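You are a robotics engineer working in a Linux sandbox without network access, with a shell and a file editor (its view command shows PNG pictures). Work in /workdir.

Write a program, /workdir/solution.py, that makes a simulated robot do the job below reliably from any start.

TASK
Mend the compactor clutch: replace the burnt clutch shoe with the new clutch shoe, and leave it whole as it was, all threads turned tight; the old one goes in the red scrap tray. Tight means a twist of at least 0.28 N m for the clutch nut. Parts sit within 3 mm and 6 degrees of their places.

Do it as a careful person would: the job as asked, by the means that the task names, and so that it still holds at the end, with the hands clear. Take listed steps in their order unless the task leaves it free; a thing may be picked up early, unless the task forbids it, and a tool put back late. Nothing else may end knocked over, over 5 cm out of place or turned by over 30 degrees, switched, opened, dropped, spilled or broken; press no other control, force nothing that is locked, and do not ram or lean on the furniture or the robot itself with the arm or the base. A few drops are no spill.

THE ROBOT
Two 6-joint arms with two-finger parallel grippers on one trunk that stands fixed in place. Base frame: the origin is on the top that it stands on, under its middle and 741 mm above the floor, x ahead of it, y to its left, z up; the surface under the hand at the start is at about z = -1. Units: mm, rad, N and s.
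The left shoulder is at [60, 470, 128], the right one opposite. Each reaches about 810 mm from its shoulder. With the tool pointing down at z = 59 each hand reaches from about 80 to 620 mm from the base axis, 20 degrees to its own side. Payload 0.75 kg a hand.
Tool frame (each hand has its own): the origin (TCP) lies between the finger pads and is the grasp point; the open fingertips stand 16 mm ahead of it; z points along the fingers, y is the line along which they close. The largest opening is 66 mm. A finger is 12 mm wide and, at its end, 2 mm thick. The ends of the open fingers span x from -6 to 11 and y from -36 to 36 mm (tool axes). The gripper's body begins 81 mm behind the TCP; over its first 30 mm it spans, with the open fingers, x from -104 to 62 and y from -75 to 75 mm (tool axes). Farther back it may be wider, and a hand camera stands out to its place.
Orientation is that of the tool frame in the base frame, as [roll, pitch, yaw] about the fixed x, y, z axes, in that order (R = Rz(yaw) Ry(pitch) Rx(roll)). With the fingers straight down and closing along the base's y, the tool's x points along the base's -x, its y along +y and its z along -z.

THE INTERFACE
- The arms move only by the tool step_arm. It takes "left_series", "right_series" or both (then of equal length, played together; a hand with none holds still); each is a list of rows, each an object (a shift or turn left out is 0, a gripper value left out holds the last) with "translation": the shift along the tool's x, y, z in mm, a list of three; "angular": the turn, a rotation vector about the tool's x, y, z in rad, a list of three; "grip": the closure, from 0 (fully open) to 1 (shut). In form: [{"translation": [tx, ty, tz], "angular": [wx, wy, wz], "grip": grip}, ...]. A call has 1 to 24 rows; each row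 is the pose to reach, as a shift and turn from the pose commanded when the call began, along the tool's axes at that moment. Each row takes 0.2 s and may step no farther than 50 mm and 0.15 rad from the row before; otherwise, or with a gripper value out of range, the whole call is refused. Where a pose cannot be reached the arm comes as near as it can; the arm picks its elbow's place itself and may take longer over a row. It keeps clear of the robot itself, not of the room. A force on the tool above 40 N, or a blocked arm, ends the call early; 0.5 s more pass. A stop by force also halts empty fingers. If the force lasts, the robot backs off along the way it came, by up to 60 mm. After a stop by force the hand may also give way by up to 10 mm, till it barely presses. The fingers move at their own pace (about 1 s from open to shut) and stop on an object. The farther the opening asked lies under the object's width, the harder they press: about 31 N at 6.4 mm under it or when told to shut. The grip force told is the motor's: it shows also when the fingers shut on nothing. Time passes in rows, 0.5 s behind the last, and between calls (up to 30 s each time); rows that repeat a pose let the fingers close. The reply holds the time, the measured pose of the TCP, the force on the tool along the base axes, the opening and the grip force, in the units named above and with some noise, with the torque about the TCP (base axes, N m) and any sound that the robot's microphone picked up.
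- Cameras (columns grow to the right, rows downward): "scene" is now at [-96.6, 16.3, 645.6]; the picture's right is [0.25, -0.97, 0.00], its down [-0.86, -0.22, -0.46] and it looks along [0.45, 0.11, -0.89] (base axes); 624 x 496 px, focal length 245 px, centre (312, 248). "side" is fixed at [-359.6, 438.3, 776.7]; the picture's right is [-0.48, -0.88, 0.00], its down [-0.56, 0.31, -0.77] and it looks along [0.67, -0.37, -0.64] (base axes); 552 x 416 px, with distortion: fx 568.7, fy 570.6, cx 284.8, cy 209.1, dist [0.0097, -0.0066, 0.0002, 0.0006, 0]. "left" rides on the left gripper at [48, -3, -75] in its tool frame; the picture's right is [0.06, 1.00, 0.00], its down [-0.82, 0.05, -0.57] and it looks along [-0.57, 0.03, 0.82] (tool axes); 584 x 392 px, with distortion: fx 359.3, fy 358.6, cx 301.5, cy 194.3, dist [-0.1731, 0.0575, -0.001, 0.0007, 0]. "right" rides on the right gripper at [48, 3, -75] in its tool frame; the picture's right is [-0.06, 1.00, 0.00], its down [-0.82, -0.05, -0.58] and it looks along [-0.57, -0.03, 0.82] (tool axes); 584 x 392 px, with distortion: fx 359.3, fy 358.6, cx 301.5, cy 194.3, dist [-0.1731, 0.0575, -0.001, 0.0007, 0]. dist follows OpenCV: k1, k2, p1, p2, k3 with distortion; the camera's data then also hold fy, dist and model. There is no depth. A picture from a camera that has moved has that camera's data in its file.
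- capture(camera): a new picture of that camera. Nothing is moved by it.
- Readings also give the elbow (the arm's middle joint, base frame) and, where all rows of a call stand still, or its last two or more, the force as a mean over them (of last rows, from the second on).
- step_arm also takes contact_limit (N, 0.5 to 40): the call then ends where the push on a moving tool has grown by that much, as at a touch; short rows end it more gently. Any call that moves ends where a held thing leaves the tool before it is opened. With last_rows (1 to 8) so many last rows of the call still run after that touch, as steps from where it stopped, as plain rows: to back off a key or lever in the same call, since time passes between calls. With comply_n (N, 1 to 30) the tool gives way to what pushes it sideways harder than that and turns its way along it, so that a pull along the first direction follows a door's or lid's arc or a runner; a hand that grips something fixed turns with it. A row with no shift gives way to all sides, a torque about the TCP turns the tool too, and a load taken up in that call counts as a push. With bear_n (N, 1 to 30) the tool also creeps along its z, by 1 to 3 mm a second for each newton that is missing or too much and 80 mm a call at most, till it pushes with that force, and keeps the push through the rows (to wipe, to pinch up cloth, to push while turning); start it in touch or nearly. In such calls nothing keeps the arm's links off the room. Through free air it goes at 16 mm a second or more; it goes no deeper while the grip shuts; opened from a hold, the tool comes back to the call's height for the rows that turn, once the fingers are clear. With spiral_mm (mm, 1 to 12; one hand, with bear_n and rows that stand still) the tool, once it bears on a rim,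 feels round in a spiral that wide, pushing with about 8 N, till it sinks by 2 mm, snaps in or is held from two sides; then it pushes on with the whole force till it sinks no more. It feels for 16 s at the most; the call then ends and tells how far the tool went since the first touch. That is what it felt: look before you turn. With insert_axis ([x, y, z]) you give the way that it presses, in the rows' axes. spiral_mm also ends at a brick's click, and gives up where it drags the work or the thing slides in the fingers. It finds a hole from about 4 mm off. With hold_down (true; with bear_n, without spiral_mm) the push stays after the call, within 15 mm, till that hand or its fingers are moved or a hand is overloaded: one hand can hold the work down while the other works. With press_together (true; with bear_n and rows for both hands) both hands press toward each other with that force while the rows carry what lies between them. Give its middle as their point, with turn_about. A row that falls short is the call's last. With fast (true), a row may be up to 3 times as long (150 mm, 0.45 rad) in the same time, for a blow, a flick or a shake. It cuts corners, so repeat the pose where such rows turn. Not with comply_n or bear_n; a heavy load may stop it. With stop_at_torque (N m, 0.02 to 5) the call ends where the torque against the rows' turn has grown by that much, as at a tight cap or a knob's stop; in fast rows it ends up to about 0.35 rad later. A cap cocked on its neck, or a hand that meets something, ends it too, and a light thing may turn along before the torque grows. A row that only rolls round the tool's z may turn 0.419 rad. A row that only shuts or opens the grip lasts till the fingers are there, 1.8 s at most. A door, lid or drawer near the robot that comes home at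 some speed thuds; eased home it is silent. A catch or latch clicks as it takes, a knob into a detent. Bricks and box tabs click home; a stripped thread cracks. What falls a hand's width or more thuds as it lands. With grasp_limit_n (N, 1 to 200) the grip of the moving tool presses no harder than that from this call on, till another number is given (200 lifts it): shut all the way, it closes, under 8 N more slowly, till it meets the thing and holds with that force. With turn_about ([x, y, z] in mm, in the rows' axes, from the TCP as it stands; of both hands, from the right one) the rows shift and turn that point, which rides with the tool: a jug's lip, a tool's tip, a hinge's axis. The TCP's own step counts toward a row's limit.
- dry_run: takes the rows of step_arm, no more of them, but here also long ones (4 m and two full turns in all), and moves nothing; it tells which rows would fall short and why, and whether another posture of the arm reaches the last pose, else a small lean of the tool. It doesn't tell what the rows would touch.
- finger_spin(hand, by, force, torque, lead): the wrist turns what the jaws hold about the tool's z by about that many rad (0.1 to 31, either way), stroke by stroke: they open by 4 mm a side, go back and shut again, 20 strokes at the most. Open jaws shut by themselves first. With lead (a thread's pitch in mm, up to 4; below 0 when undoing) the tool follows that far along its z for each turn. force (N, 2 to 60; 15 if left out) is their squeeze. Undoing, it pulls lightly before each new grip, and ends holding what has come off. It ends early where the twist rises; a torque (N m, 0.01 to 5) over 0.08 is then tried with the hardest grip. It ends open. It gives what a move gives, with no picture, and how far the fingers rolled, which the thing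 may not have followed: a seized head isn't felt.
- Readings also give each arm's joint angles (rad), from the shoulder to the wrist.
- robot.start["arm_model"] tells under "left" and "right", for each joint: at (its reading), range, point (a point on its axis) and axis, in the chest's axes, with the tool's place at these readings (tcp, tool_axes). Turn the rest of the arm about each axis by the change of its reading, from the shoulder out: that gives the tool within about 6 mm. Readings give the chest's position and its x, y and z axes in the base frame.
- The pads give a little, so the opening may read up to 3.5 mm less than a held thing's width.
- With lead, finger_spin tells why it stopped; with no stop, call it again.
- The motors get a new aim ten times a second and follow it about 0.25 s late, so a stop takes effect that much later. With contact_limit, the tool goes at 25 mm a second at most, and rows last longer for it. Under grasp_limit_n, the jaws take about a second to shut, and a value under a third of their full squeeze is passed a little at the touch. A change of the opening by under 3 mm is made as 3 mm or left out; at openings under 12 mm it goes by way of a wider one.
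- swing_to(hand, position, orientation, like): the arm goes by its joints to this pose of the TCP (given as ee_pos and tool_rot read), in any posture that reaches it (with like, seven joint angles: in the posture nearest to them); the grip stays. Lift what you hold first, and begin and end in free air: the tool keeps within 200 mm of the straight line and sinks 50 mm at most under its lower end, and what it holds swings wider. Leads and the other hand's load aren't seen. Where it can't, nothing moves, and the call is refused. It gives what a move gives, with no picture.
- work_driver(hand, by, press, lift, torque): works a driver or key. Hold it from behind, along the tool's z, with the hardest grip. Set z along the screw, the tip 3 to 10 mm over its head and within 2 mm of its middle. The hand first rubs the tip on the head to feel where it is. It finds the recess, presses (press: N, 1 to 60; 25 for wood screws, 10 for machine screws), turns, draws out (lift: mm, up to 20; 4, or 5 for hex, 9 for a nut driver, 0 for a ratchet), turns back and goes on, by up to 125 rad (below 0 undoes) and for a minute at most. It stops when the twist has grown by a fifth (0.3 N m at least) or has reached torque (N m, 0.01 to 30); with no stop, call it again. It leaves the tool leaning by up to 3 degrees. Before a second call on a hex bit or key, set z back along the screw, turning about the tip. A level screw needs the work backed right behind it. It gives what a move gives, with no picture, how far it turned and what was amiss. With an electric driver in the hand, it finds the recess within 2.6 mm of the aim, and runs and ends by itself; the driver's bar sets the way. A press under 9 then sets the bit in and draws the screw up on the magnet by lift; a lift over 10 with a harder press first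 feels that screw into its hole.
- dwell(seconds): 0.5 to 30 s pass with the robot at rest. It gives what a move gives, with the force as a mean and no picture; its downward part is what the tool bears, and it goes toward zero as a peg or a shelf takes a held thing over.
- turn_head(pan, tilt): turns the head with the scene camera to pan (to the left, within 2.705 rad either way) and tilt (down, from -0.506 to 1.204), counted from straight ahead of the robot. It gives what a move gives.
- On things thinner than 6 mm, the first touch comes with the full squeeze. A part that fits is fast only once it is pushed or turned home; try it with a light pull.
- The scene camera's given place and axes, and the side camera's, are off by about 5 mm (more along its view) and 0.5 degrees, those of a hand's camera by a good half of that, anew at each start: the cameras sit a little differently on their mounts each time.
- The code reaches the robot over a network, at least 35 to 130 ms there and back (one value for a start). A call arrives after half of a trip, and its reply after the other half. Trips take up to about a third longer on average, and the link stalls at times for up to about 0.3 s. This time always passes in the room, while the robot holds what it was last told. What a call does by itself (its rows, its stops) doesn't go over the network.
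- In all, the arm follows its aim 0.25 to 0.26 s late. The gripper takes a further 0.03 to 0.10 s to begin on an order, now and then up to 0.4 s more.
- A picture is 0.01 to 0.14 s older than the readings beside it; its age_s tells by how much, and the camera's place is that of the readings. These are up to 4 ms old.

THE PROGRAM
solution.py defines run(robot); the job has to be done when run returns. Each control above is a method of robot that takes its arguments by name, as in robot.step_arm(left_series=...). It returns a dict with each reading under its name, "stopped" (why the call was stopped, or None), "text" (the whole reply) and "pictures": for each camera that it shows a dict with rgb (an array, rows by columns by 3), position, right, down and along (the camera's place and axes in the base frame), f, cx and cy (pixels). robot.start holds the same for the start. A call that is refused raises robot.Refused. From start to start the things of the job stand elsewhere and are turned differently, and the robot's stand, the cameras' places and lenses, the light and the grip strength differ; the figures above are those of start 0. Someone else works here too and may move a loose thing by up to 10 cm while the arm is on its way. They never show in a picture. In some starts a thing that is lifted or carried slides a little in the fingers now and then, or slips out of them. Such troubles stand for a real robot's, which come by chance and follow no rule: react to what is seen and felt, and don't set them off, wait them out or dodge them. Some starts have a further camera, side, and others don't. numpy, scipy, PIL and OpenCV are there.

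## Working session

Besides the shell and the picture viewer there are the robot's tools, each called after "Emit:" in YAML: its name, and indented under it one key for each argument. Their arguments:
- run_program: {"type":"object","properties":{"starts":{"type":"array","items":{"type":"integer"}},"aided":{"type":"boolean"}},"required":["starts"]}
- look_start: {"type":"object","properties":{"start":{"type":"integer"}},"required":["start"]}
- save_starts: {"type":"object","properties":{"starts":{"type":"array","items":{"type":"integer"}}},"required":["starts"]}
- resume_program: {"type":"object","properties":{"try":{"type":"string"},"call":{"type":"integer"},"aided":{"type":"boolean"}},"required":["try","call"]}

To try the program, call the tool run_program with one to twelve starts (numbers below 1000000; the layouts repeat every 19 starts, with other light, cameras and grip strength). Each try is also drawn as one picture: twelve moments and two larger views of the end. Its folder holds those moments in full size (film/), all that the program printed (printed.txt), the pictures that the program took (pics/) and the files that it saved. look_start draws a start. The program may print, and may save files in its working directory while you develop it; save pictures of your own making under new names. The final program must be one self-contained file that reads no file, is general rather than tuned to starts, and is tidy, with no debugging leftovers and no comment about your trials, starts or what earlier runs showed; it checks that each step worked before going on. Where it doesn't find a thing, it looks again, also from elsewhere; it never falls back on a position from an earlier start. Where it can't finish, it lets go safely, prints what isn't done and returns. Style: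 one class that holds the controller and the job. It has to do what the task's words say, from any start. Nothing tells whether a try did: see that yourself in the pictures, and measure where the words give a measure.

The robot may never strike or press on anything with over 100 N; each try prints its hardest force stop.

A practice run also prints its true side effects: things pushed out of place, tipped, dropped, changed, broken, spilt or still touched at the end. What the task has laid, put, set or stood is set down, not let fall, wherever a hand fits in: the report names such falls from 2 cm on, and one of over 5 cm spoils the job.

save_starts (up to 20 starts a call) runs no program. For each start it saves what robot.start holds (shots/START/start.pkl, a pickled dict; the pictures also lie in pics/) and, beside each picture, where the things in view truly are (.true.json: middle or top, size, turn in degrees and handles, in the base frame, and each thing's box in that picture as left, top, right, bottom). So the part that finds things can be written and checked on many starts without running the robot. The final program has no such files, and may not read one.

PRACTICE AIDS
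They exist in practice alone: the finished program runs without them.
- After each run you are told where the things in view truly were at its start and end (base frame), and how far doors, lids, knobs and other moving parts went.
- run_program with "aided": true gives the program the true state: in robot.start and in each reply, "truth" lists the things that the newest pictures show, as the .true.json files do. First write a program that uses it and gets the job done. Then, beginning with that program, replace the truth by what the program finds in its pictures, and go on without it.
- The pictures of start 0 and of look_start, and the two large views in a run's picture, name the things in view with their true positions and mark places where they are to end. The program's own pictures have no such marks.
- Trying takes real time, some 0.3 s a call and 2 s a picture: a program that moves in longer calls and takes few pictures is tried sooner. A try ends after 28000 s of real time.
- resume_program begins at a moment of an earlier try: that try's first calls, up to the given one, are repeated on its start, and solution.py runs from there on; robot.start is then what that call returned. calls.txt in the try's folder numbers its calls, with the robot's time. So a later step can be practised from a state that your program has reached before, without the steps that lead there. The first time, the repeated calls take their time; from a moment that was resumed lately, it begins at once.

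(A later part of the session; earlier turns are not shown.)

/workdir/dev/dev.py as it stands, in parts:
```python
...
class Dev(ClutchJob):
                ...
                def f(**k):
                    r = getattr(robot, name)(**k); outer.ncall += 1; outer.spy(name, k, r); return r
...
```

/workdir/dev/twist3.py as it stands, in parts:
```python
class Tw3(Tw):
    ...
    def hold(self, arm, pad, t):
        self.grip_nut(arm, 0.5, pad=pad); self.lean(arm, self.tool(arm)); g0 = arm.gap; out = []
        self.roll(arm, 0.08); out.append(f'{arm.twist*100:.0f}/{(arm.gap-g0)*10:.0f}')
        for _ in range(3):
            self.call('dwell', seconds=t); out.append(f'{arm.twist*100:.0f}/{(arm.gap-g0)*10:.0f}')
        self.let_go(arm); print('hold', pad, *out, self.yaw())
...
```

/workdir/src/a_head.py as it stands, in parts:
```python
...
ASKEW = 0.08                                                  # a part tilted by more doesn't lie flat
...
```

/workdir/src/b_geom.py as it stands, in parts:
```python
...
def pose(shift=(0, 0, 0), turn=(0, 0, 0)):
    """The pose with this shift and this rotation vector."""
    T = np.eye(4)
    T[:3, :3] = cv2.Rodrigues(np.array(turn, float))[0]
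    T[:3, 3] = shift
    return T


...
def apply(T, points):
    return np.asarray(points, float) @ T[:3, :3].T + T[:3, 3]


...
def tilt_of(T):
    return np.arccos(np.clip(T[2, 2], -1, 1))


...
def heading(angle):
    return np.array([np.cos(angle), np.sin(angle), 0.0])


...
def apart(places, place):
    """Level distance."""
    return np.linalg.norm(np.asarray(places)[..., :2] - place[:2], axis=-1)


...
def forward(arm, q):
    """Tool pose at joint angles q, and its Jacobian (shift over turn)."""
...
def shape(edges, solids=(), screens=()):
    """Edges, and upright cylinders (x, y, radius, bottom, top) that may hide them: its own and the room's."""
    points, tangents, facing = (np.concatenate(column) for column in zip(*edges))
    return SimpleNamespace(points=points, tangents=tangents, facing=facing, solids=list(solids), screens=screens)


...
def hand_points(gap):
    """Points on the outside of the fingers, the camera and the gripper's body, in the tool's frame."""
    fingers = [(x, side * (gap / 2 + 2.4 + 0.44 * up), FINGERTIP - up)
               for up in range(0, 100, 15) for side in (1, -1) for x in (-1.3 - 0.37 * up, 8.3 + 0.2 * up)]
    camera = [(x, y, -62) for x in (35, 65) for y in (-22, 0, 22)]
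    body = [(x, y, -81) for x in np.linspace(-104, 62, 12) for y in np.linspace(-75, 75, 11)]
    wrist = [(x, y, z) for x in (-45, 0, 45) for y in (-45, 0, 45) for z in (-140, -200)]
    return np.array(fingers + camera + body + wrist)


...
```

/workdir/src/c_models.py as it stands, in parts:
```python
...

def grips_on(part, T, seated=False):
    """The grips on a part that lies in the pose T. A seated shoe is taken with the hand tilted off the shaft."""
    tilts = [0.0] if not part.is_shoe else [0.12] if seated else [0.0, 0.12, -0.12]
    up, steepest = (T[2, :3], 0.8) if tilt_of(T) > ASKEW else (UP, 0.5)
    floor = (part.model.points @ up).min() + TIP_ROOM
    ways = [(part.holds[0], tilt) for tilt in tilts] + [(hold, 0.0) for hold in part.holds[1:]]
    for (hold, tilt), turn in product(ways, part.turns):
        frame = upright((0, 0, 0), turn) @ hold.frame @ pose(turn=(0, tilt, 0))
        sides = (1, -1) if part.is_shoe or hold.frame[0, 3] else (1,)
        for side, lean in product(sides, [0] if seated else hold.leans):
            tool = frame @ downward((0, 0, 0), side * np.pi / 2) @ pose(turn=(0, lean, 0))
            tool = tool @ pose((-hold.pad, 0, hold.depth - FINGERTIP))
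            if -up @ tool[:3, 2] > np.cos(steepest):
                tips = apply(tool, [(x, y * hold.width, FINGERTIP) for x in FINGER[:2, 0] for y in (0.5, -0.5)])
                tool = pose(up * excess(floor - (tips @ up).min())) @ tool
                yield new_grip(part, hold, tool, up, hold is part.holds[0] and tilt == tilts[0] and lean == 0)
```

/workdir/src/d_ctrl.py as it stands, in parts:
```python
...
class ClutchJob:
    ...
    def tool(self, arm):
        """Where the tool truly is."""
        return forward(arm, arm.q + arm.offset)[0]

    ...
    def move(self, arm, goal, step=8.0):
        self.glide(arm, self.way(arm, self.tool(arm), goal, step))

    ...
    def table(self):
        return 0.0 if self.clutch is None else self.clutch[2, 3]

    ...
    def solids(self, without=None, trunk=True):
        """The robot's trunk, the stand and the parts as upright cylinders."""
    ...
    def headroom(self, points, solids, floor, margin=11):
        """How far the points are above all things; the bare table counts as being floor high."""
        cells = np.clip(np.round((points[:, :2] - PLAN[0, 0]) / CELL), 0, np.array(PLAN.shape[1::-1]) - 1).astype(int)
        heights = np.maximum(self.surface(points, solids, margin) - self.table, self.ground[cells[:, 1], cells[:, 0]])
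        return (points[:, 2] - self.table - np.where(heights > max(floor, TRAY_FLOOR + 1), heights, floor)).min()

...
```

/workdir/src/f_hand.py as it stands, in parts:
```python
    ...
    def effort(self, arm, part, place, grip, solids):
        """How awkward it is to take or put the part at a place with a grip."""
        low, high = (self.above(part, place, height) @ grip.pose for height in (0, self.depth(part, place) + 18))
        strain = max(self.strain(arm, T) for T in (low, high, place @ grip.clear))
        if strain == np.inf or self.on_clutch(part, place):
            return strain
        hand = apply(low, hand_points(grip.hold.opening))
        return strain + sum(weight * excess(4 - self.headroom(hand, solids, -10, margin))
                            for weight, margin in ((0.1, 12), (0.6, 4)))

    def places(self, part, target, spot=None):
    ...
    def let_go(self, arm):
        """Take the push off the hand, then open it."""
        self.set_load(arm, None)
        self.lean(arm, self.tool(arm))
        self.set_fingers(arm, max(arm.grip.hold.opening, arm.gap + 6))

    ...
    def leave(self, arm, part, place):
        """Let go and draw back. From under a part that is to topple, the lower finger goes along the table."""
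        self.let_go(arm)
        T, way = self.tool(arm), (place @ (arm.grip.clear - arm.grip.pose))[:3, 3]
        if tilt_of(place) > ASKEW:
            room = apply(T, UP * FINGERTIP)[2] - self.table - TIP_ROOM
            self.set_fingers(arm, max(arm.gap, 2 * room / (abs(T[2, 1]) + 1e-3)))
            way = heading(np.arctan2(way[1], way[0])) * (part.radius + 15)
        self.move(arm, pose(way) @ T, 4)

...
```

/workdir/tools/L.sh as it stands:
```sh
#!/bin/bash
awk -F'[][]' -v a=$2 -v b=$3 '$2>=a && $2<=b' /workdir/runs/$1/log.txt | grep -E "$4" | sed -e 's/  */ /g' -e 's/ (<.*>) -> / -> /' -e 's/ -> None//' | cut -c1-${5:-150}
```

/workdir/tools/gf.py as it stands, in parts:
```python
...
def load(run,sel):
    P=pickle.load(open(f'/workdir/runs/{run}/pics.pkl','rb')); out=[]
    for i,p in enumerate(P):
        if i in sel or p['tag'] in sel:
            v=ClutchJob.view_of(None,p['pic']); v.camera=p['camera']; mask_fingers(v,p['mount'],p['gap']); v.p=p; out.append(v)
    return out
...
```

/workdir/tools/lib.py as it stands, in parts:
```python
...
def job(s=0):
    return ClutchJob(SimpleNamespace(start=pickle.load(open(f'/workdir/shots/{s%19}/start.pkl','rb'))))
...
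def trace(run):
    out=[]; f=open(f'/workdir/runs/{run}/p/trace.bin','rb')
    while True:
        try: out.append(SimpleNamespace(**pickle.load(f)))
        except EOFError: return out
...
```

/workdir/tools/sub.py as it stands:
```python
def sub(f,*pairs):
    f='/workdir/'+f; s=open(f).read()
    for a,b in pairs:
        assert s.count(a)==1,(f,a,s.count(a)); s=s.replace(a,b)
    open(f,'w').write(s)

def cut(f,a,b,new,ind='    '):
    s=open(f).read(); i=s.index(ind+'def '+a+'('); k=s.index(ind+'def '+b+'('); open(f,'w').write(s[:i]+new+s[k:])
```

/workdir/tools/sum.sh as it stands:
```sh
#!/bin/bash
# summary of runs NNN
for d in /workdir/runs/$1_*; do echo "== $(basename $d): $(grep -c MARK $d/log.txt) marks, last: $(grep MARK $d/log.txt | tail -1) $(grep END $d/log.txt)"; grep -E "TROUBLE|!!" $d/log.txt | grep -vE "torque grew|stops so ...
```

```bash
cd /workdir; tools/sum.sh 048 2>&1 | cut -c1-160
```

```text
== 048_start123: 12 marks, last: [496] MARK nut on the clutch t=804 [738] END real 1403 cpu 38
== 048_start124: 12 marks, last: [569] MARK nut on the clutch t=947 [757] END real 1323 cpu 57
[96]   !! force [  2.4   2.3 -18. ]
== 048_start125: 12 marks, last: [589] MARK nut on the clutch t=1055 [767] END real 1452 cpu 123
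[302]  TROUBLE in travel the burnt shoe slipped from the fingers | l [-141.9   38.6   62.7] t0.4 F[ 0.5  0.7 -1.8] Tz-0.06 gap0.0/25.6
[324] TROUBLE in take the burnt shoe is no longer where it was | l [-137.5   45.2   45.5] t0.4 F[-0.8  1.3  1.1] Tz0.05 gap39.0/0.1
[389]  TROUBLE in travel the new shoe slipped from the fingers | r [  43.7 -163.5   43.8] t0.9 F[-0.4 -0.9 -0.9] Tz0.0 gap0.0/25.1
== 048_start126: 12 marks, last: [543] MARK nut on the clutch t=973 [906] END real 1920 cpu 159
[143]  TROUBLE in travel the washer slipped from the fingers | r [-102.7  -65.8   80.5] t1.1 F[ 0.3  1.  -0.5] Tz-0.02 gap0.0/12.7
[497]  TROUBLE in travel the washer slipped from the fingers | r [-97.6 -68.7  85.2] t0.4 F[-0.9 -2.   0.6] Tz-0.08 gap0.1/0.1
[556]  TROUBLE in travel the nut slipped from the fingers | r [-16.  -64.2 135.4] t0.2 F[-1.9 -2.5 -0.9] Tz0.02 gap0.0/11.1
[606]  TROUBLE in travel the nut slipped from the fingers | r [ -96.9 -204.9   62.9] t4.7 F[-0.5 -0.9 -0.3] Tz-0.06 gap0.0/15.9
== 048_start127: 12 marks, last: [558] MARK nut on the clutch t=942 [754] END real 1388 cpu 57
[432]  TROUBLE in travel the drum slipped from the fingers | r [-233.8  -18.3   98.7] t0.5 F[ 0.1 -1.1 -1.7] Tz0.03 gap0.0/21.2
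== 048_start129: 12 marks, last: [722] MARK nut on the clutch t=1454 [910] END real 1744 cpu 284
[239]   !! force [-1.  -4.7 17.5]
[267]  TROUBLE in travel the burnt shoe slipped from the fingers | r [-147.4   43.4   47.8] t12.8 F[0.4 0.4 2.2] Tz0.02 gap0.0/24.1
[341]  TROUBLE in travel the new shoe slipped from the fingers | l [-28.4 102.1  70.5] t0.5 F[ 0.9 -2.  -0.3] Tz0.0 gap0.0/24.3
[370]  TROUBLE in grasp the fingers did not close on the new shoe | l [  2.9 105.6  27.1] t11.7 F[ 0.4 -0.7  0.8] Tz-0.02 gap0.0/24.3
[478]  TROUBLE in travel the new shoe slipped from the fingers | r [ -36.3 -270.7  105.5] t1.0 F[-0.7  0.1 -1.1] Tz-0.01 gap0.0/24.3
== 048_start130: 12 marks, last: [498] MARK nut on the clutch t=805 [701] END real 1235 cpu 51
== 048_start131: 12 marks, last: [528] MARK nut on the clutch t=875 [700] END real 1232 cpu 54
[74]   !! force [  1.9   3.5 -17.6]
[549]   !! force [  4.7   6.5 -16.2]
== 048_start132: 12 marks, last: [552] MARK nut on the clutch t=941 [734] END real 1284 cpu 54
== 048_start133: 12 marks, last: [505] MARK nut on the clutch t=858 [706] END real 1311 cpu 51
== 048_start134: 12 marks, last: [533] MARK nut on the clutch t=878 [719] END real 1295 cpu 54
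[84]   !! force [  2.1   3.4 -18.4]
== 048_start135: 12 marks, last: [576] MARK nut on the clutch t=944 [814] END real 1500 cpu 36
```

```bash
cd /workdir && tools/L.sh 048_start129 341 560 'plan|TROUBLE|grasp|MARK|> put|slide to \(-' 190 | cut -c1-190; python3 - <<'EOF'
import glob,cv2,numpy as np
fs=sorted(glob.glob('/workdir/runs/048_start129/film/*.png'))[:12]
ims=[cv2.imread(f) for f in fs]; h,w=ims[0].shape[:2]
ims=[cv2.resize(i[int(.27*h):int(.6*h),int(.35*w):int(.8*w)],None,fx=1.3,fy=1.3) for i in ims]
cv2.imwrite('/workdir/view/a.png',np.vstack([np.hstack(ims[k:k+4]) for k in (0,4,8)])); print([f[-25:] for f in fs[:3]])
EOF
```

```text
[341] TROUBLE in travel the new shoe slipped from the fingers | l [-28.4 102.1 70.5] t0.5 F[ 0.9 -2. -0.3] Tz0.0 gap0.0/24.3
[357] plan new shoe on the clutch -> (left grip(w20 back[ 0.98 -0.22 0. ] rest34 c4.0) on the table <[221.5 26.8 9. ] y2 t34.0>) | r [ 9.1 17.8 126.8] t0.2 F[-3.1 -2.5 -1. ] Tz-0.01 gap66.1/
[370] TROUBLE in grasp the fingers did not close on the new shoe | l [ 2.9 105.6 27.1] t11.7 F[ 0.4 -0.7 0.8] Tz-0.02 gap0.0/24.3
[396] plan new shoe on the clutch -> (right grip(w20 back[0.98 0.22 0. ] rest34 c4.0) on the table <[ 377.5 -434.8 9. ] y-2 t34.0>) | l [-65.3 199.5 84.4] t0.0 F[-1.3 1.6 0.1] Tz0.05 gap66.1
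[407] grasp new shoe | r [-71.4 144.5 27.9] t11.7 F[-0.8 -2.1 0.5] Tz0.03 gap20.0/31.5
[409] > put on the table <[ 377.5 -434.8 9. ] y-2 t34.0>
[419] slide to (-20) -> -9.16 | r [ 47.5 -359.2 27.3] t56.4 F[-2. 1.1 7.6] Tz-0.02 gap20.0/30.8 part[ 38.4 -361.6 9.8]
[436] plan new shoe on the clutch -> (right grip(w20 back[ 1. -0. 0.] rest34 c3.0) on the table <[ 297.6 -600. 5.3] y-0 t34.0>) | r [ -19.4 -415.4 95.1] t1.3 F[ 3.5 0.5 -0.3] Tz-0.02 gap65.8
[443] grasp new shoe | r [ 24.3 -375.2 27.7] t1.0 F[ 1.4 -0.3 0.1] Tz0.03 gap20.0/30.9
[445] > put on the table <[ 297.6 -600. 5.3] y-0 t34.0>
[452] slide to (-20) -> -7.55 | r [ -33.5 -517.7 23.9] t55.9 F[0. 2.7 8.6] Tz-0.04 gap20.0/30.6 part[ -41.7 -524.4 7.6]
[466] plan new shoe on the clutch -> (right grip(w22.8 back[-0. -0. 1.] rest0 c0.0) on the clutch None) | r [ 10.3 -491.4 87.7] t0.3 F[-1.2 0.8 0. ] Tz0.03 gap65.8/0.0
[474] grasp new shoe | r [ -38.1 -523.7 28.2] t0.9 F[ 1.2 -0.6 -0.4] Tz0.01 gap22.3/31.2
[476] > put on the clutch None
[478] TROUBLE in travel the new shoe slipped from the fingers | r [ -36.3 -270.7 105.5] t1.0 F[-0.7 0.1 -1.1] Tz-0.01 gap0.0/24.3
[497] plan new shoe on the clutch -> (right grip(w20 back[ 1. -0. 0.] rest34 c3.1) on the table <[ 361.6 -524. 5.3] y-0 t34.0>) | r [ 24. -393.8 89.7] t0.2 F[-1.9 -0.4 -0.6] Tz-0.06 gap66.1/
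[503] grasp new shoe | r [ -10.1 -345.3 27.2] t1.2 F[0.1 1.1 2.7] Tz0.03 gap20.0/30.7
[505] > put on the table <[ 361.6 -524. 5.3] y-0 t34.0>
[514] slide to (-20) -> -9.56 | r [ 22. -440.1 23.1] t56.5 F[-1.8 2.2 10.4] Tz-0.08 gap20.0/31.3 part[ 19.1 -448.6 5.6]
[529] plan new shoe on the clutch -> (right grip(w22.8 back[-0. -0. 1.] rest0 c0.0) on the clutch None) | r [ -34.4 -475.2 89.8] t0.5 F[ 1.3 -0.1 0.1] Tz-0.03 gap65.8/0.1
[537] grasp new shoe | r [ 21.7 -448.7 27.1] t0.5 F[ 1.5 -1. 0.5] Tz0.06 gap22.3/31.1
[539] > put on the clutch None
[553] slide to (-10 [0. 0. 0.]) -> 1.80 | r [-40.7 -5.9 75.4] t5.5 F[-1.6 -1.6 7.1] Tz0.07 gap22.3/30.9 part[-36.9 -9.1 47.8]
[560] MARK cover on the clutch t=1214
['8_start129/film/00_0s.png', '_start129/film/01_68s.png', 'start129/film/02_148s.png']
```

View /workdir/view/a.png

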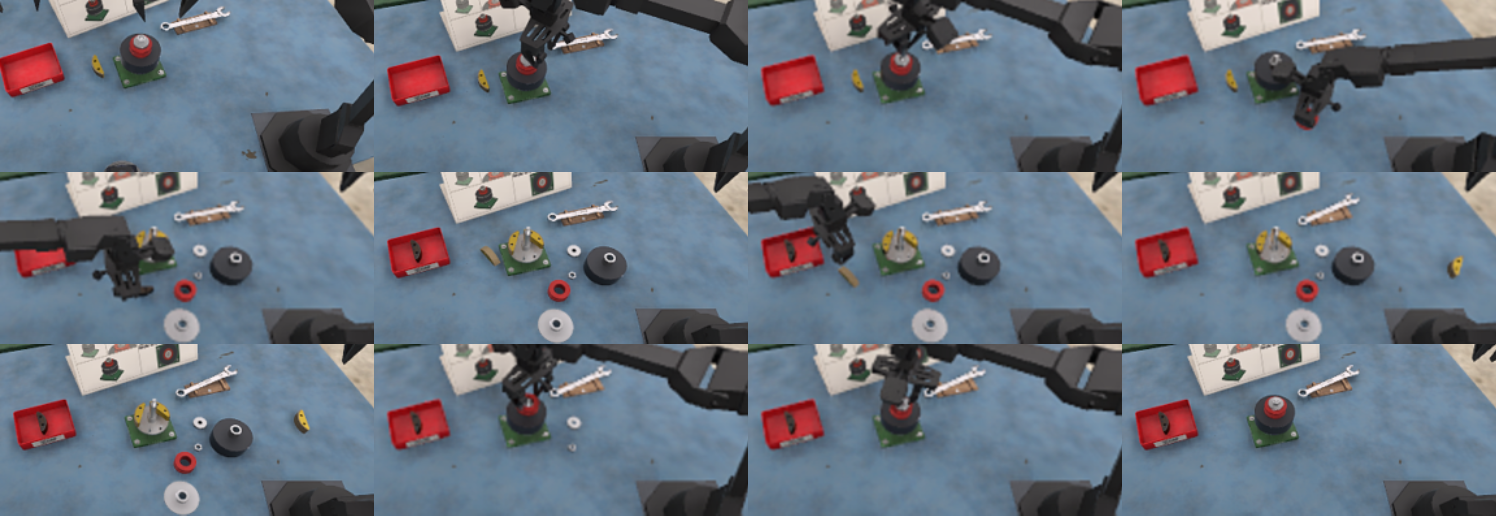

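```bash
cd /workdir && cat > tools/sp.py <<'EOF'
exec(open('/workdir/tools/lib.py').read())
run='048_start129'
j=job(); st=sorted(glob.glob(f'/workdir/runs/{run}/p/state_*.pkl'),key=lambda f:int(f.split('_')[-1][:-4]))[6]
j.__dict__.update(pickle.load(open(st,'rb')))
sp=np.array([494,-263,0])+(j.clutch[:3,3]-[337,-71,0])*[1,1,0]+np.arange(-115,116,5)[:,None]*heading(np.radians(-76))
for t in trace(run):
    if 396<=t.call<=530 and t.arm=='right':
        arm=j.arms[1]; T=forward(arm,t.q+arm.offset)[0]
        body=np.array([(x,y,z) for x in np.linspace(-104,62,12) for y in np.linspace(-75,75,11) for z in (-81,-96,-111)])
        P=apply(T,body); low=P[P[:,2]<j.table+30]
        d=min([apart(sp,p).min() for p in low],default=999)
        if d<120: print(t.call,t.by,T[:3,3].round(),T[:3,2].round(2),'lowest %.0f'%(P[:,2].min()-j.table),'dist to spanner axis %.0f'%d,'headroom %.0f'%j.headroom(apply(T,hand_points(30)),j.solids(j.fresh),-10,4))
g=np.uint8(np.clip(j.ground*4,0,255)); im=cv2.cvtColor(g,cv2.COLOR_GRAY2BGR)
for p in sp: im[int((p[1]+700)/4),int((p[0]+200)/4)]=(0,0,255)
cv2.imwrite('/workdir/view/a.png',cv2.resize(im[30:200,100:],None,fx=3,fy=3,interpolation=cv2.INTER_NEAREST))
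EOF
python3 tools/sp.py
```

```text
414 glide [ 385. -429.   43.] [-0.61 -0.56 -0.57] lowest 27 dist to spanner axis 29 headroom 31
415 slide [ 385. -430.   39.] [-0.61 -0.56 -0.56] lowest 23 dist to spanner axis 30 headroom 26
416 slide [ 385. -430.   34.] [-0.61 -0.56 -0.56] lowest 18 dist to spanner axis 18 headroom 21
417 slide [ 386. -430.   30.] [-0.6  -0.56 -0.57] lowest 15 dist to spanner axis 18 headroom 18
418 slide [ 385. -430.   27.] [-0.61 -0.56 -0.56] lowest 11 dist to spanner axis 8 headroom 14
419 slide [ 384. -430.   26.] [-0.61 -0.57 -0.55] lowest 10 dist to spanner axis 8 headroom 12
423 glide [ 423. -403.   29.] [-0.62 -0.56 -0.54] lowest 10 dist to spanner axis 0 headroom -65
456 glide [ 331. -543.   23.] [-0.41 -0.73 -0.55] lowest 6 dist to spanner axis 108 headroom 11
508 glide [ 360. -509.   42.] [ 0.   -0.83 -0.56] lowest 27 dist to spanner axis 64 headroom 30
509 slide [ 359. -510.   38.] [-0.   -0.83 -0.56] lowest 21 dist to spanner axis 61 headroom 25
510 slide [ 359. -510.   34.] [-0.   -0.83 -0.56] lowest 18 dist to spanner axis 60 headroom 21
511 slide [ 359. -511.   30.] [-0.01 -0.83 -0.56] lowest 14 dist to spanner axis 61 headroom 18
512 slide [ 359. -509.   27.] [-0.   -0.83 -0.56] lowest 11 dist to spanner axis 57 headroom 14
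513 slide [ 359. -510.   22.] [-0.01 -0.83 -0.56] lowest 5 dist to spanner axis 58 headroom 10
514 slide [ 359. -511.   22.] [-0.   -0.83 -0.55] lowest 4 dist to spanner axis 58 headroom 10
518 glide [ 360. -457.   23.] [-0.   -0.84 -0.55] lowest 4 dist to spanner axis 44 headroom -32
```

View /workdir/view/a.png

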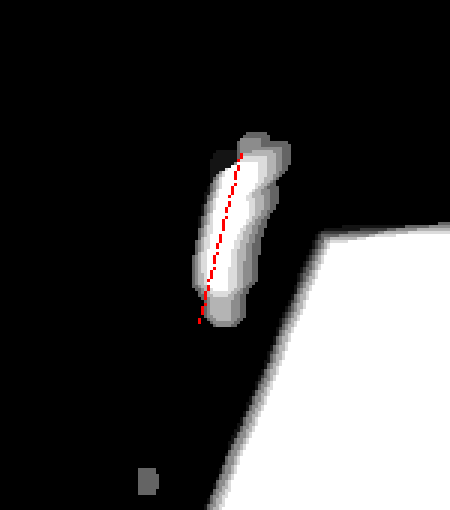

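```bash
cd /workdir && python3 - <<'EOF'
exec(open('tools/sub.py').read())
sub('src/b_geom.py',('''    wrist = [(x, y, z)''','''    body += [(x, y, -111) for x in np.linspace(-104, 62, 12) for y in (-75, 75)]
    wrist = [(x, y, z)'''))
sub('src/c_models.py',('''def grips_on(part''','''def way_back(part, place, grip):
    """How the open hand draws back from a place. From under a part that is to topple it goes along the table."""
    way = (place @ (grip.clear - grip.pose))[:3, 3]
    return heading(np.arctan2(way[1], way[0])) * (part.radius + 15) if tilt_of(place) > ASKEW else way


def grips_on(part'''))
sub('src/f_hand.py',
('''        hand = apply(low, hand_points(grip.hold.opening))
''','''        hand = apply(low, hand_points(grip.hold.opening))
        if place is not part.pose and tilt_of(place) > ASKEW:
            hand = np.vstack([hand + share * way_back(part, place, grip) for share in (0, 0.5, 1)])
'''),
('''        """Let go and draw back. From under a part that is to topple, the lower finger goes along the table."""
        self.let_go(arm)
        T, way = self.tool(arm), (place @ (arm.grip.clear - arm.grip.pose))[:3, 3]
''','''        """Let go and draw back. A part that is to topple is lowered on the finger that lies under it."""
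        self.let_go(arm)
        T = self.tool(arm)
'''),
('''            way = heading(np.arctan2(way[1], way[0])) * (part.radius + 15)
        self.move(arm, pose(way) @ T, 4)''','''        self.move(arm, pose(way_back(part, place, arm.grip)) @ T, 4)'''))
EOF
awk 'length>120 {print FILENAME": "FNR}' src/*.py; cat dev/juggle.py; cat tools/jg.sh; ./build.sh dev/juggle.py
```

```text
class Clumsy(Dev):
    """Drops parts on purpose during carries (test of the recovery)."""
    def setup(self, robot):
        super().setup(robot)
        self.rng = np.random.default_rng(int(time.time() * 1000) % 2 ** 31); self.budget = 0; self.true('drum')
    def bring(self, part, target):
        self.budget = 0 if part is self.nut and self.threaded and target == SEAT else DROPS
        return super().bring(part, target)
    def find(self, part):
        n = self.ncall
        try: part.pose = super().find(part); return part.pose
        finally:
            if getattr(self, 'dropped', 0) or self.ncall - n > 6 or tilt_of(part.pose) > 0.08:
                self.truth.pop(TRUE[part.name], 0); k = self.ncall - n; self.overview(); o = self.truth.get(TRUE[part.name])
                m = middle_of(part, part.pose) - self.clutch[:3, 3]
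                self.log('FOUND', part.name, 'calls', k, m.round(), 't%.0f' % np.degrees(tilt_of(part.pose)), *(['true t%d' % o['tilt'], 'err %.1f' % np.linalg.norm(m + self.O - o['centre'])] if o else []))
            self.dropped = 0
    def glide(self, arm, poses):
        names = [sys._getframe(k).f_code.co_name for k in (1, 2, 3)]
        if arm.holding and self.budget and 'carry' in names and tilt_of(arm.grip.rest) < 0.1 and (names[0] == 'travel' or self.rng.random() < 0.35):
            self.budget -= 1; self.dropped = 1
            k = self.rng.integers(1, len(poses) + 1)
            T = poses[k - 1] @ pose(turn=np.r_[self.rng.normal(0, SKEW, 2), 0])
            try: super().glide(arm, poses[:k - 1] + [T])
            except Trouble: pass
            part = arm.holding
            if part:
                self.log('DROP', part.name, self.state()); self.set_load(arm, None)
                self.set_fingers(arm, min(OPEN, arm.grip.hold.width + 8)); self.set_fingers(arm, 0)
            raise Trouble('dropped on purpose')
        super().glide(arm, poses)
DROPS, SKEW = 1, 0.1
def run(robot):
    t=time.time(); j=Clumsy(robot); j.run(); j.log('END real %.0f cpu %.0f'%(time.time()-t,time.process_time()))
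#!/bin/bash
# jg.sh pattern [n]: juggle digest; quick, exact finds of flat parts are left out
for d in /workdir/runs/$1; do echo "== $(basename $d) $(grep END $d/log.txt) drops $(grep -c DROP $d/log.txt)"; grep -E "TROUBLE|!!|FOUND" $d/log.txt | grep -vE "torque grew|on purpose|thud|left the tool|calls (1[0-9]|[0-9]) .* t[0-3] true t(0|1|180) err [0-4]\." | sed -e 's/  */ /g' -e 's/|.*//' -e 's/TROUBLE in //' | awk '{k=$2 $3; if(k!=p||$2!="!!")print; p=k}' | cut -c1-100 | head -${2:-16}; done
```

Emit:
run_program:
  starts: [14,15,2,10,16,18]
  aided: true

```text
start 14: the program ran to its end; ended at 1521 s after 712 calls; force stops 0; side effects: none; picture: runs/049_start14/film.png
truly, at the start (base frame, mm): clutch shoe middle [95.0, 37.0, 4.0], turned -110.0 degrees; clutch drum middle [252.0, 99.0, 73.0], turned -75.0 degrees; belt sheave middle [252.0, 99.0, 91.0], turned -75.0 degrees; cup washer middle [252.0, 99.0, 107.0], turned -75.0 degrees; clutch nut middle [252.0, 99.0, 116.0], turned -75.0 degrees; red scrap tray top [254.0, 410.0, -2.0], turned -71.0 degrees; scrap tray middle [254.0, 410.0, 11.0], turned -71.0 degrees; leaflet middle [533.0, 162.0, 127.0], turned -76.0 degrees
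truly, at the end (base frame, mm): clutch shoe middle [273.0, 433.0, 8.0], turned 114.0 degrees; clutch shoe middle [279.0, 72.0, 50.0], turned -45.0 degrees; clutch shoe middle [262.0, 136.0, 50.0], turned 75.0 degrees; shoe cover middle [353.0, 213.0, 2.0], turned -79.0 degrees; clutch drum middle [27.0, 172.0, 24.0], turned -83.0 degrees; belt sheave middle [131.0, 169.0, 5.0], turned -113.0 degrees; cup washer middle [190.0, 235.0, -2.0], turned 179.0 degrees; clutch nut middle [280.0, 235.0, -1.0], turned 143.0 degrees; burnt clutch shoe middle [259.0, 399.0, 8.0], turned -71.0 degrees; red scrap tray top [264.0, 407.0, -2.0], turned -74.0 degrees; scrap tray middle [264.0, 407.0, 11.0], turned -74.0 degrees; leaflet middle [533.0, 162.0, 127.0], turned -76.0 degrees
Stopped, as the new shoe is not on the clutch: something is in the way of the left hand. Not done: fit the new shoe; fit the cover; fit the drum; fit the sheave; fit the washer; screw the nut on and tighten it.

start 15: the program ran to its end; ended at 554 s after 231 calls; force stops 8, the hardest at 54 N; side effects: none; picture: runs/049_start15/film.png
truly, at the start (base frame, mm): clutch shoe middle [342.0, 54.0, 9.0], turned 109.0 degrees; clutch drum middle [337.0, -71.0, 78.0], turned -76.0 degrees; belt sheave middle [337.0, -71.0, 96.0], turned -76.0 degrees; cup washer middle [337.0, -71.0, 112.0], turned -76.0 degrees; clutch nut middle [337.0, -71.0, 124.0], turned -112.0 degrees; red scrap tray top [342.0, 240.0, 3.0], turned -72.0 degrees; scrap tray middle [342.0, 240.0, 17.0], turned -72.0 degrees; spanner middle [494.0, -263.0, 18.0], turned -76.0 degrees; leaflet middle [630.0, -18.0, 132.0], turned -68.0 degrees
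truly, at the end (base frame, mm): clutch shoe middle [342.0, 54.0, 9.0], turned 109.0 degrees; clutch drum middle [337.0, -70.0, 78.0], turned -65.0 degrees; belt sheave middle [337.0, -70.0, 96.0], turned -64.0 degrees; cup washer middle [337.0, -70.0, 112.0], turned -65.0 degrees; clutch nut middle [337.0, -112.0, 16.0], turned 26.0 degrees; red scrap tray top [342.0, 240.0, 3.0], turned -72.0 degrees; scrap tray middle [342.0, 240.0, 17.0], turned -72.0 degrees; spanner middle [494.0, -263.0, 18.0], turned -76.0 degrees
Stopped, as the nut is not on the table: the right arm stopped: stopped in row 11 (right hand): the force on the tool passed its limit at 48 N (the readings are from after the stop); the commanded pose is now the measured one. Not done: take off the nut; take off the washer; take off the sheave; take off the drum; take off the cover; put the burnt shoe in the scrap tray; fit the new shoe; fit the cover; fit the drum; fit the sheave; fit the washer; screw the nut on and tighten it.

start 2: the program ran to its end; ended at 2444 s after 1222 calls; force stops 0; side effects: cc washer was dropped, not set down; cc pulley was dropped, not set down; picture: runs/049_start2/film.png
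truly, at the start (base frame, mm): clutch shoe middle [421.0, 5.0, 8.0], turned -23.0 degrees; clutch drum middle [372.0, -115.0, 77.0], turned -80.0 degrees; belt sheave middle [372.0, -115.0, 95.0], turned -80.0 degrees; cup washer middle [372.0, -115.0, 111.0], turned -80.0 degrees; clutch nut middle [372.0, -115.0, 120.0], turned -80.0 degrees; red scrap tray top [399.0, 194.0, 2.0], turned -76.0 degrees; scrap tray middle [399.0, 194.0, 16.0], turned -76.0 degrees; spanner middle [514.0, -319.0, 17.0], turned -80.0 degrees; leaflet middle [673.0, -85.0, 131.0], turned -83.0 degrees
truly, at the end (base frame, mm): clutch shoe middle [334.0, -121.0, 54.0], turned -170.0 degrees; clutch drum middle [372.0, -115.0, 77.0], turned -92.0 degrees; belt sheave middle [372.0, -115.0, 95.0], turned 95.0 degrees; cup washer middle [372.0, -114.0, 111.0], turned -159.0 degrees; clutch nut middle [372.0, -115.0, 120.0], turned 35.0 degrees; burnt clutch shoe middle [406.0, 192.0, 12.0], turned -75.0 degrees; red scrap tray top [400.0, 194.0, 2.0], turned -76.0 degrees; spanner middle [514.0, -319.0, 17.0], turned -80.0 degrees; scrap tray middle [400.0, 194.0, 16.0], turned -76.0 degrees

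start 10: the program ran to its end; ended at 1236 s after 634 calls; force stops 0; side effects: none; picture: runs/049_start10/film.png
truly, at the start (base frame, mm): clutch shoe middle [197.0, -382.0, 9.0], turned 133.0 degrees; clutch drum middle [270.0, -142.0, 78.0], turned -103.0 degrees; belt sheave middle [270.0, -142.0, 96.0], turned -103.0 degrees; cup washer middle [270.0, -142.0, 112.0], turned -103.0 degrees; clutch nut middle [270.0, -142.0, 121.0], turned -103.0 degrees; red scrap tray top [414.0, 133.0, 3.0], turned -99.0 degrees; spanner middle [323.0, -385.0, 18.0], turned -102.0 degrees; leaflet middle [576.0, -155.0, 131.0], turned -105.0 degrees
truly, at the end (base frame, mm): 
Stopped, as the drum is not on the table: the drum slipped from the fingers. Not done: take off the drum; take off the cover; put the burnt shoe in the scrap tray; fit the new shoe; fit the cover; fit the drum; fit the sheave; fit the washer; screw the nut on and tighten it.

start 16: the program ran to its end; ended at 3546 s after 1594 calls; force stops 0; side effects: none; picture: runs/049_start16/film.png
truly, at the start (base frame, mm): clutch shoe middle [282.0, -289.0, 8.0], turned 174.0 degrees; clutch drum middle [309.0, 18.0, 77.0], turned -77.0 degrees; belt sheave middle [309.0, 18.0, 95.0], turned -77.0 degrees; cup washer middle [309.0, 18.0, 111.0], turned -77.0 degrees; clutch nut middle [309.0, 18.0, 122.0], turned 73.0 degrees; red scrap tray top [321.0, 328.0, 2.0], turned -73.0 degrees; spanner middle [461.0, -179.0, 17.0], turned -77.0 degrees; scrap tray middle [321.0, 328.0, 15.0], turned -73.0 degrees; leaflet middle [617.0, -7.0, 130.0], turned -86.0 degrees
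truly, at the end (base frame, mm): clutch shoe middle [272.0, 9.0, 54.0], turned -168.0 degrees; clutch drum middle [309.0, 17.0, 77.0], turned 48.0 degrees; belt sheave middle [309.0, 17.0, 95.0], turned 105.0 degrees; cup washer middle [309.0, 17.0, 111.0], turned -80.0 degrees; clutch nut middle [309.0, 18.0, 120.0], turned -72.0 degrees; burnt clutch shoe middle [326.0, 329.0, 12.0], turned 105.0 degrees; red scrap tray top [322.0, 328.0, 2.0], turned -73.0 degrees; scrap tray middle [322.0, 328.0, 15.0], turned -73.0 degrees; spanner middle [461.0, -179.0, 17.0], turned -77.0 degrees

start 18: the program ran to its end; ended at 2141 s after 1144 calls; force stops 2, the hardest at 45 N; side effects: none; picture: runs/049_start18/film.png
truly, at the start (base frame, mm): clutch shoe middle [94.0, -22.0, 5.0], turned 29.0 degrees; clutch drum middle [252.0, 72.0, 74.0], turned -78.0 degrees; belt sheave middle [252.0, 72.0, 92.0], turned -78.0 degrees; cup washer middle [252.0, 72.0, 108.0], turned -78.0 degrees; clutch nut middle [252.0, 72.0, 120.0], turned -136.0 degrees; red scrap tray top [268.0, 382.0, -1.0], turned -74.0 degrees; scrap tray middle [268.0, 382.0, 12.0], turned -74.0 degrees; leaflet middle [529.0, 213.0, 127.0], turned -81.0 degrees
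truly, at the end (base frame, mm): clutch shoe middle [214.0, 63.0, 51.0], turned -168.0 degrees; clutch drum middle [252.0, 71.0, 74.0], turned 170.0 degrees; belt sheave middle [252.0, 71.0, 92.0], turned -101.0 degrees; cup washer middle [252.0, 71.0, 108.0], turned -146.0 degrees; clutch nut middle [252.0, 72.0, 117.0], turned -136.0 degrees; burnt clutch shoe middle [269.0, 385.0, 9.0], turned -74.0 degrees; red scrap tray top [268.0, 382.0, -1.0], turned -74.0 degrees; scrap tray middle [268.0, 382.0, 12.0], turned -74.0 degrees; leaflet middle [529.0, 213.0, 127.0], turned -81.0 degrees; spanner middle [401.0, -127.0, 14.0], turned -78.0 degrees
```

```bash
cd /workdir; tools/jg.sh '049_*' 14 | cut -c1-110; tools/L.sh 049_start15 95 160 'DROP|plan|travel|!!|FOUND' 210
```

```text
== 049_start10 [634] END real 906 cpu 63 drops 4
[343] FOUND drum calls 28 [ -65. -230. 29.] t180
[379] FOUND drum calls 9 [ -72. -561. 55.] t90
[411] FOUND drum calls 7 [ 27. -462. 55.] t90
[449] FOUND drum calls 14 [ -69. -565. 56.] t90
[485] FOUND drum calls 11 [ 25. -473. 54.] t90
[520] FOUND drum calls 9 [ 167. -297. 34.] t150
[572] FOUND drum calls 26 [ -6. -509. 30.] t180
[588] travel the drum slipped from the fingers 
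[604] FOUND drum calls 13 [175. 106. 33.] t150
== 049_start14 [712] END real 1152 cpu 214 drops 7
[160] FOUND nut calls 47 [ 31. 136. 5.] t0 true t180 err 3.0
[193] FOUND washer calls 11 [-10. 11. 124.] t43 true t42 err 0.5
[354] FOUND drum calls 69 [-86. 30. 74.] t28 true t28 err 1.3
[420] FOUND cover calls 10 [ 39. 385. 44.] t0 true t0 err 8.2
[478] FOUND burnt shoe calls 10 [-17. 146. 11.] t90 true t90 err 3.3
[513] FOUND burnt shoe calls 12 [-21. 600. 10.] t1 true t0 err 11.3
[594] FOUND new shoe calls 11 [ 21. 337. 15.] t179 true t180 err 6.8
[601] !! force [-5.9 2. 22. ]
[601] settle something is in the way of the left hand 
[606] FOUND new shoe calls 4 [ 22. 338. 15.] t180 true t180 err 6.9
[614] !! force [-6.8 1.9 21.9]
[614] settle something is in the way of the left hand 
[624] FOUND new shoe calls 9 [ 22. 337. 14.] t180 true t180 err 6.8
[631] !! force [-7.5 2.3 28.3]
== 049_start15 [231] END real 469 cpu 116 drops 1
[157] FOUND nut calls 68 [ -0. -41. 18.] t1 true t180 err 1.4
[161] !! step_arm stops so far: 1, the hardest at 54 N stopped in row 11 (right hand): the force on 
[161] travel the right arm stopped: stopped in row 11 (right hand): the force on the tool passed its
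[162] !! step_arm stops so far: 1, the hardest at 54 N
[170] travel the right arm stopped: stopped in row 9 (right hand): the force on the tool passed its 
[171] !! step_arm stops so far: 2, the hardest at 54 N
[179] travel the right arm stopped: stopped in row 10 (right hand): the force on the tool passed its
[180] !! step_arm stops so far: 3, the hardest at 54 N
[189] travel the right arm stopped: stopped in row 11 (right hand): the force on the tool passed its
[190] !! step_arm stops so far: 4, the hardest at 54 N
[199] travel the right arm stopped: stopped in row 11 (right hand): the force on the tool passed its
[200] !! step_arm stops so far: 5, the hardest at 54 N
[208] travel the right arm stopped: stopped in row 9 (right hand): the force on the tool passed its 
[209] !! step_arm stops so far: 6, the hardest at 54 N
== 049_start16 [1594] END real 3078 cpu 823 drops 12
[120] FOUND nut calls 10 [-38. 128. 11.] t90 true t90 err 1.8
[233] FOUND sheave calls 16 [-162. 153. 32.] t90 true t90 err 3.9
[348] FOUND cover calls 11 [-94. 116. 29.] t28 true t28 err 1.5
[419] FOUND burnt shoe calls 13 [ -9. 110. 10.] t88 true t90 err 2.3
[572] take the cover is no longer where it was 
[619] FOUND cover calls 15 [-112. -15. 8.] t180
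[641] slide the cover slipped from the fingers 
[657] FOUND cover calls 13 [-102. -7. 8.] t180 true t180 err 0.6
[775] FOUND drum calls 16 [-28. 14. 91.] t49 true t49 err 0.5
[891] FOUND sheave calls 23 [137. 236. 12.] t0 true t0 err 1.4
[1019] FOUND washer calls 63 [ 3. -2. 125.] t39 true t39 err 2.0
[1242] FOUND nut calls 152 [-176. 290. 6.] t0 true t180 err 1.2
[1410] FOUND nut calls 150 [-54. 252. 6.] t0 true t180 err 1.1
== 049_start18 [1144] END real 1886 cpu 241 drops 12
[117] FOUND nut calls 21 [-48. 201. 4.] t3 true t0 err 2.6
[286] FOUND drum calls 13 [-59. 60. 61.] t45 true t46 err 2.8
[427] FOUND burnt shoe calls 12 [ -4. 149. 10.] t91 true t90 err 2.4
[466] FOUND burnt shoe calls 12 [ -3. 626. 7.] t1 true t0 err 8.6
[610] FOUND cover calls 15 [ 23. 263. 26.] t173 true t8 err 12.3
[616] !! step_arm stops so far: 1, the hardest at 45 N stopped in row 13 (left hand): the force on t
[616] take the left arm stopped: stopped in row 13 (left hand): the force on the tool passed its lim
[617] !! step_arm stops so far: 1, the hardest at 45 N
[628] FOUND cover calls 11 [ 25. 265. 26.] t173 true t8 err 12.6
[630] !! step_arm stops so far: 1, the hardest at 45 N
[635] take the left arm stopped: stopped in row 13 (left hand): the force on the tool passed its lim
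[636] !! step_arm stops so far: 2, the hardest at 45 N
[645] FOUND cover calls 9 [ 23. 267. 39.] t8 true t8 err 4.4
[646] !! step_arm stops so far: 2, the hardest at 45 N
== 049_start2 [1222] END real 2072 cpu 353 drops 12
[244] FOUND drum calls 11 [ -51. -132. 35.] t5 true t5 err 1.0
[326] FOUND cover calls 24 [-126. 23. 9.] t179 true t180 err 0.9
[416] FOUND burnt shoe calls 21 [-208. 99. 10.] t0 true t180 err 0.9
[489] FOUND new shoe calls 14 [-32. 120. 11.] t90 true t90 err 1.1
[586] FOUND cover calls 11 [-161. 0. 16.] t7 true t7 err 3.6
[656] FOUND drum calls 11 [-128. -83. 34.] t5 true t4 err 0.9
[816] FOUND washer calls 15 [-188. -112. 4.] t178
[853] FOUND washer calls 11 [-144. 41. 20.] t91
[891] FOUND washer calls 11 [-158. -15. 4.] t0
[942] FOUND nut calls 15 [ -10. -153. 6.] t1
[1040] FOUND nut calls 82 [114. -12. 5.] t0
[96] travel <[295.9 -98.5 157.3] y-166 t180.0> | r [-45.5 -23.9 155.1] t1.0 F[-1.8 -2.9 -1. ] Tz0.0 gap66.0/0.1
[99] travel <[ 357.9 -120.8 157.3] y-46 t180.0> | r [ 19. -48.7 158.4] t0.4 F[-2.4 -0.8 -0.5] Tz-0.01 gap66.0/0.1
[101] travel <[253.3 27.1 79.5] y-156 t180.0> | r [-83.1 98.1 81.2] t0.2 F[-2.1 -3.3 0.1] Tz0.0 gap66.0/0.1
[103] travel <[273.3 60.6 49. ] y164 t180.0> | r [-64.9 132.2 49.5] t0.5 F[-2.5 -5.6 -0.6] Tz0.05 gap66.0/0.0
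[106] travel <[ 300. -446.6 300. ] y180 t180.0> | r [ -40.9 -376.5 298.1] t1.5 F[-1.9 -0.1 -1. ] Tz-0.01 gap66.0/0.0
[108] travel <[362.1 75.4 48.1] y128 t180.0> | l [ 22.7 143.5 49.3] t1.4 F[-2.2 2.1 0.2] Tz-0.02 gap66.0/0.0
[110] travel <[386.1 85.8 48.1] y88 t180.0> | l [ 46.8 152.8 49.7] t0.3 F[-1.3 1.5 0.2] Tz0.0 gap66.0/0.0
[112] travel <[309.6 133.5 48.1] y84 t180.0> | l [-26.3 204.7 49.4] t0.4 F[ 1.5 -2.3 -0.9] Tz0.03 gap66.0/0.0
[114] travel <[271.4 102.4 48.1] y164 t180.0> | l [-66.4 173.5 50.2] t0.3 F[-1.3 1.9 0.3] Tz-0.01 gap66.0/0.2
[116] travel <[372.7 133.3 48.1] y90 t180.0> | l [ 33.7 203.7 49.5] t0.2 F[-1.8 2.8 -0.6] Tz-0.04 gap66.0/0.0
[118] travel <[338.3 98. 48.1] y170 t180.0> | l [ 1.7 169.4 49.1] t0.3 F[-1.1 2.5 -0.4] Tz-0.02 gap66.0/0.0
[121] travel <[300. 446.4 300. ] y180 t180.0> | l [-40.8 516. 301.3] t1.3 F[ 0.1 0. -1.2] Tz0.02 gap66.0/0.0
[124] travel <[335.6 75.1 48.1] y40 t180.0> | l [ -2.2 145.6 47.3] t1.1 F[-1.4 3. 0.2] Tz0.07 gap66.0/0.0
[129] travel <[271.8 56.7 48.1] y161 t180.0> | l [-65. 127. 51.5] t0.3 F[-0.3 -1. -0.3] Tz0.04 gap66.0/0.1
[132] travel <[411.2 78.3 48.1] y48 t180.0> | l [ 69.7 145.7 49.1] t0.5 F[-3. 3.1 -0.7] Tz0.04 gap66.0/0.0
[134] travel <[425.6 56.4 48.1] y8 t180.0> | l [ 88.4 126.8 49.8] t0.2 F[-4. 3.4 -0.2] Tz0.0 gap66.0/0.0
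[136] travel <[309.6 133.5 48.1] y84 t180.0> | l [-25.6 206.3 50.6] t0.8 F[ 2.3 -1.7 -0.4] Tz0.01 gap66.0/0.1
[138] travel <[271.4 102.4 48.1] y164 t180.0> | l [-67.4 173.9 48.4] t0.3 F[-0.1 1. 0. ] Tz-0.05 gap66.0/0.0
[140] travel <[372.7 133.3 48.1] y90 t180.0> | l [ 32.5 203.4 49.6] t0.2 F[-1.1 1.3 0.1] Tz0.02 gap66.0/0.1
[142] travel <[338.3 98. 48.1] y170 t180.0> | l [ 2.9 168.9 49.1] t0.1 F[-2.2 1.1 -0.2] Tz-0.02 gap66.0/0.0
[145] travel <[300. 446.4 300. ] y180 t180.0> | l [-42. 516.2 301.4] t1.2 F[-1.1 -0.4 -1.6] Tz0.03 gap66.0/0.1
[147] travel <[ 314. -100.3 134.2] y-125 t180.0> | r [-26.4 -25.5 129.3] t1.1 F[-1.2 -2.5 -0.3] Tz-0.01 gap66.0/0.1
[149] travel <[ 338.7 -108.7 134.2] y-85 t180.0> | r [ -0.3 -36.3 135. ] t0.5 F[-1.5 -2.2 -0.2] Tz-0.02 gap66.0/0.0
[152] travel <[ 288.8 -181.1 61. ] y-129 t162.8> | r [ -49. -110.5 62.2] t17.1 F[-0.2 0.5 0.7] Tz-0.06 gap66.0/0.0
[155] travel <[ 335.7 -169.7 91.5] y-88 t180.0> | r [ -1.2 -99.2 92.9] t0.1 F[-2.3 -1.5 -0.3] Tz0.0 gap66.0/0.0
[157] FOUND nut calls 68 [ -0. -41. 18.] t1 true t180 err 1.4
[158] plan nut on the table -> (right grip(w19.1 back[-0.19 0.11 0.98] rest0 c1.1) on the table <[ 300. -216. -1.3] y0 t0.0>) | r [ -1.2 -99.2 92.9] t0.1 F[-2.3 -1.5 -0.3] Tz0.0 gap66.0/0.0
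```

```bash
cd /workdir && tools/L.sh 049_start10 379 450 'plan|grasp|slide|let_go|!!|FOUND|travel.*part' 200; echo; grep -n -m1 'FOUND drum.* t9' runs/036_*/log.txt | cut -c1-120
```

```text
[379] FOUND drum calls 9 [ -72. -561. 55.] t90
[380] plan drum on the table -> (right grip(w4 back[ 0. 0.77 -0.64] rest88 c3.3) on the table <[ 292. -574.2 52.9] y0 t87.7>) | r [-135.8 -528.8 119.5] t0.4 F[ 1.1 -1. 0.9] Tz0.03 gap65.6/0.2
[387] grasp drum | r [-107.8 -606.1 56.8] t39.3 F[ 0.7 -0.8 0.7] Tz0.0 gap4.1/30.0
[390] slide to (8.00) -> 9.24 | r [-107.2 -607.6 66. ] t39.1 F[ 0.2 0. -6.6] Tz0.03 gap3.7/30.4 part[ -56.8 -589.1 64.4]
[393] travel <[ 284.5 -661. 70.9] y150 t138.3> | r [ 16.8 -519.1 73.6] t41.2 F[ 0.4 -0.2 -3.3] Tz0.0 gap3.7/29.6 part[ 50.2 -477. 72.8]
[399] slide to (-20) -> -7.84 | r [ 16.4 -519.2 56.6] t41.7 F[ 0.1 -2.4 7.8] Tz0.01 gap3.7/30.0 part[ 49.7 -477.1 55.6]
[401] let_go | r [ 15.9 -518.1 57.4] t41.9 F[-0.3 0.5 -1.4] Tz-0.03 gap13.6/0.1
[411] FOUND drum calls 7 [ 27. -462. 55.] t90
[412] plan drum on the table -> (right grip(w4 back[ 0. 0.77 -0.64] rest88 c3.4) on the table <[ 200. -670.2 52.9] y0 t87.7>) | r [ 6. -392.2 119.6] t0.4 F[0.3 0.9 0.9] Tz0.08 gap66.0/0.0
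[420] grasp drum | r [ 14.5 -518.8 60.9] t39.6 F[ 1. -0.7 -0.3] Tz0.1 gap3.7/29.7
[422] slide to (8.00) -> 7.88 | r [ 14.9 -520.5 69. ] t39.3 F[ 1.2 -0.5 -6. ] Tz0.04 gap3.1/30.2 part[ 51.7 -480.8 63. ]
[425] travel <[ 164.6 -746.5 72.4] y120 t138.2> | r [-104.1 -603.6 72.9] t41.7 F[ 0.6 -0.4 -4.3] Tz0.05 gap3.1/30.2 part[ -53.8 -583. 70.4]
[430] slide to (-20) -> -6.17 | r [-104. -604.6 59.6] t41.7 F[ 1.1 -3.4 7.5] Tz-0.11 gap3.1/29.9 part[ -53.7 -583.9 57.2]
[432] let_go | r [-104.2 -603.2 60.2] t42.2 F[-1.2 1.6 -0.1] Tz0.02 gap13.9/0.1
[449] FOUND drum calls 14 [ -69. -565. 56.] t90
[450] plan drum on the table -> (right grip(w4 back[-0. 0.77 -0.64] rest88 c3.3) on the table <[ 292. -574.2 52.9] y0 t87.7>) | r [ 1.3 -568.5 146.7] t0.6 F[-1.4 1.8 -1.1] Tz0.02 gap66.0/0.0

runs/036_start12/log.txt:484:[635] FOUND drum calls 12 [  -7. -642.   54.] t90
runs/036_start3/log.txt:594:[745] FOUND drum calls 11 [-319.  -55.   54.] t90
runs/036_start9/log.txt:630:[808] FOUND drum calls 9 [  13. -202.   55.] t90
```

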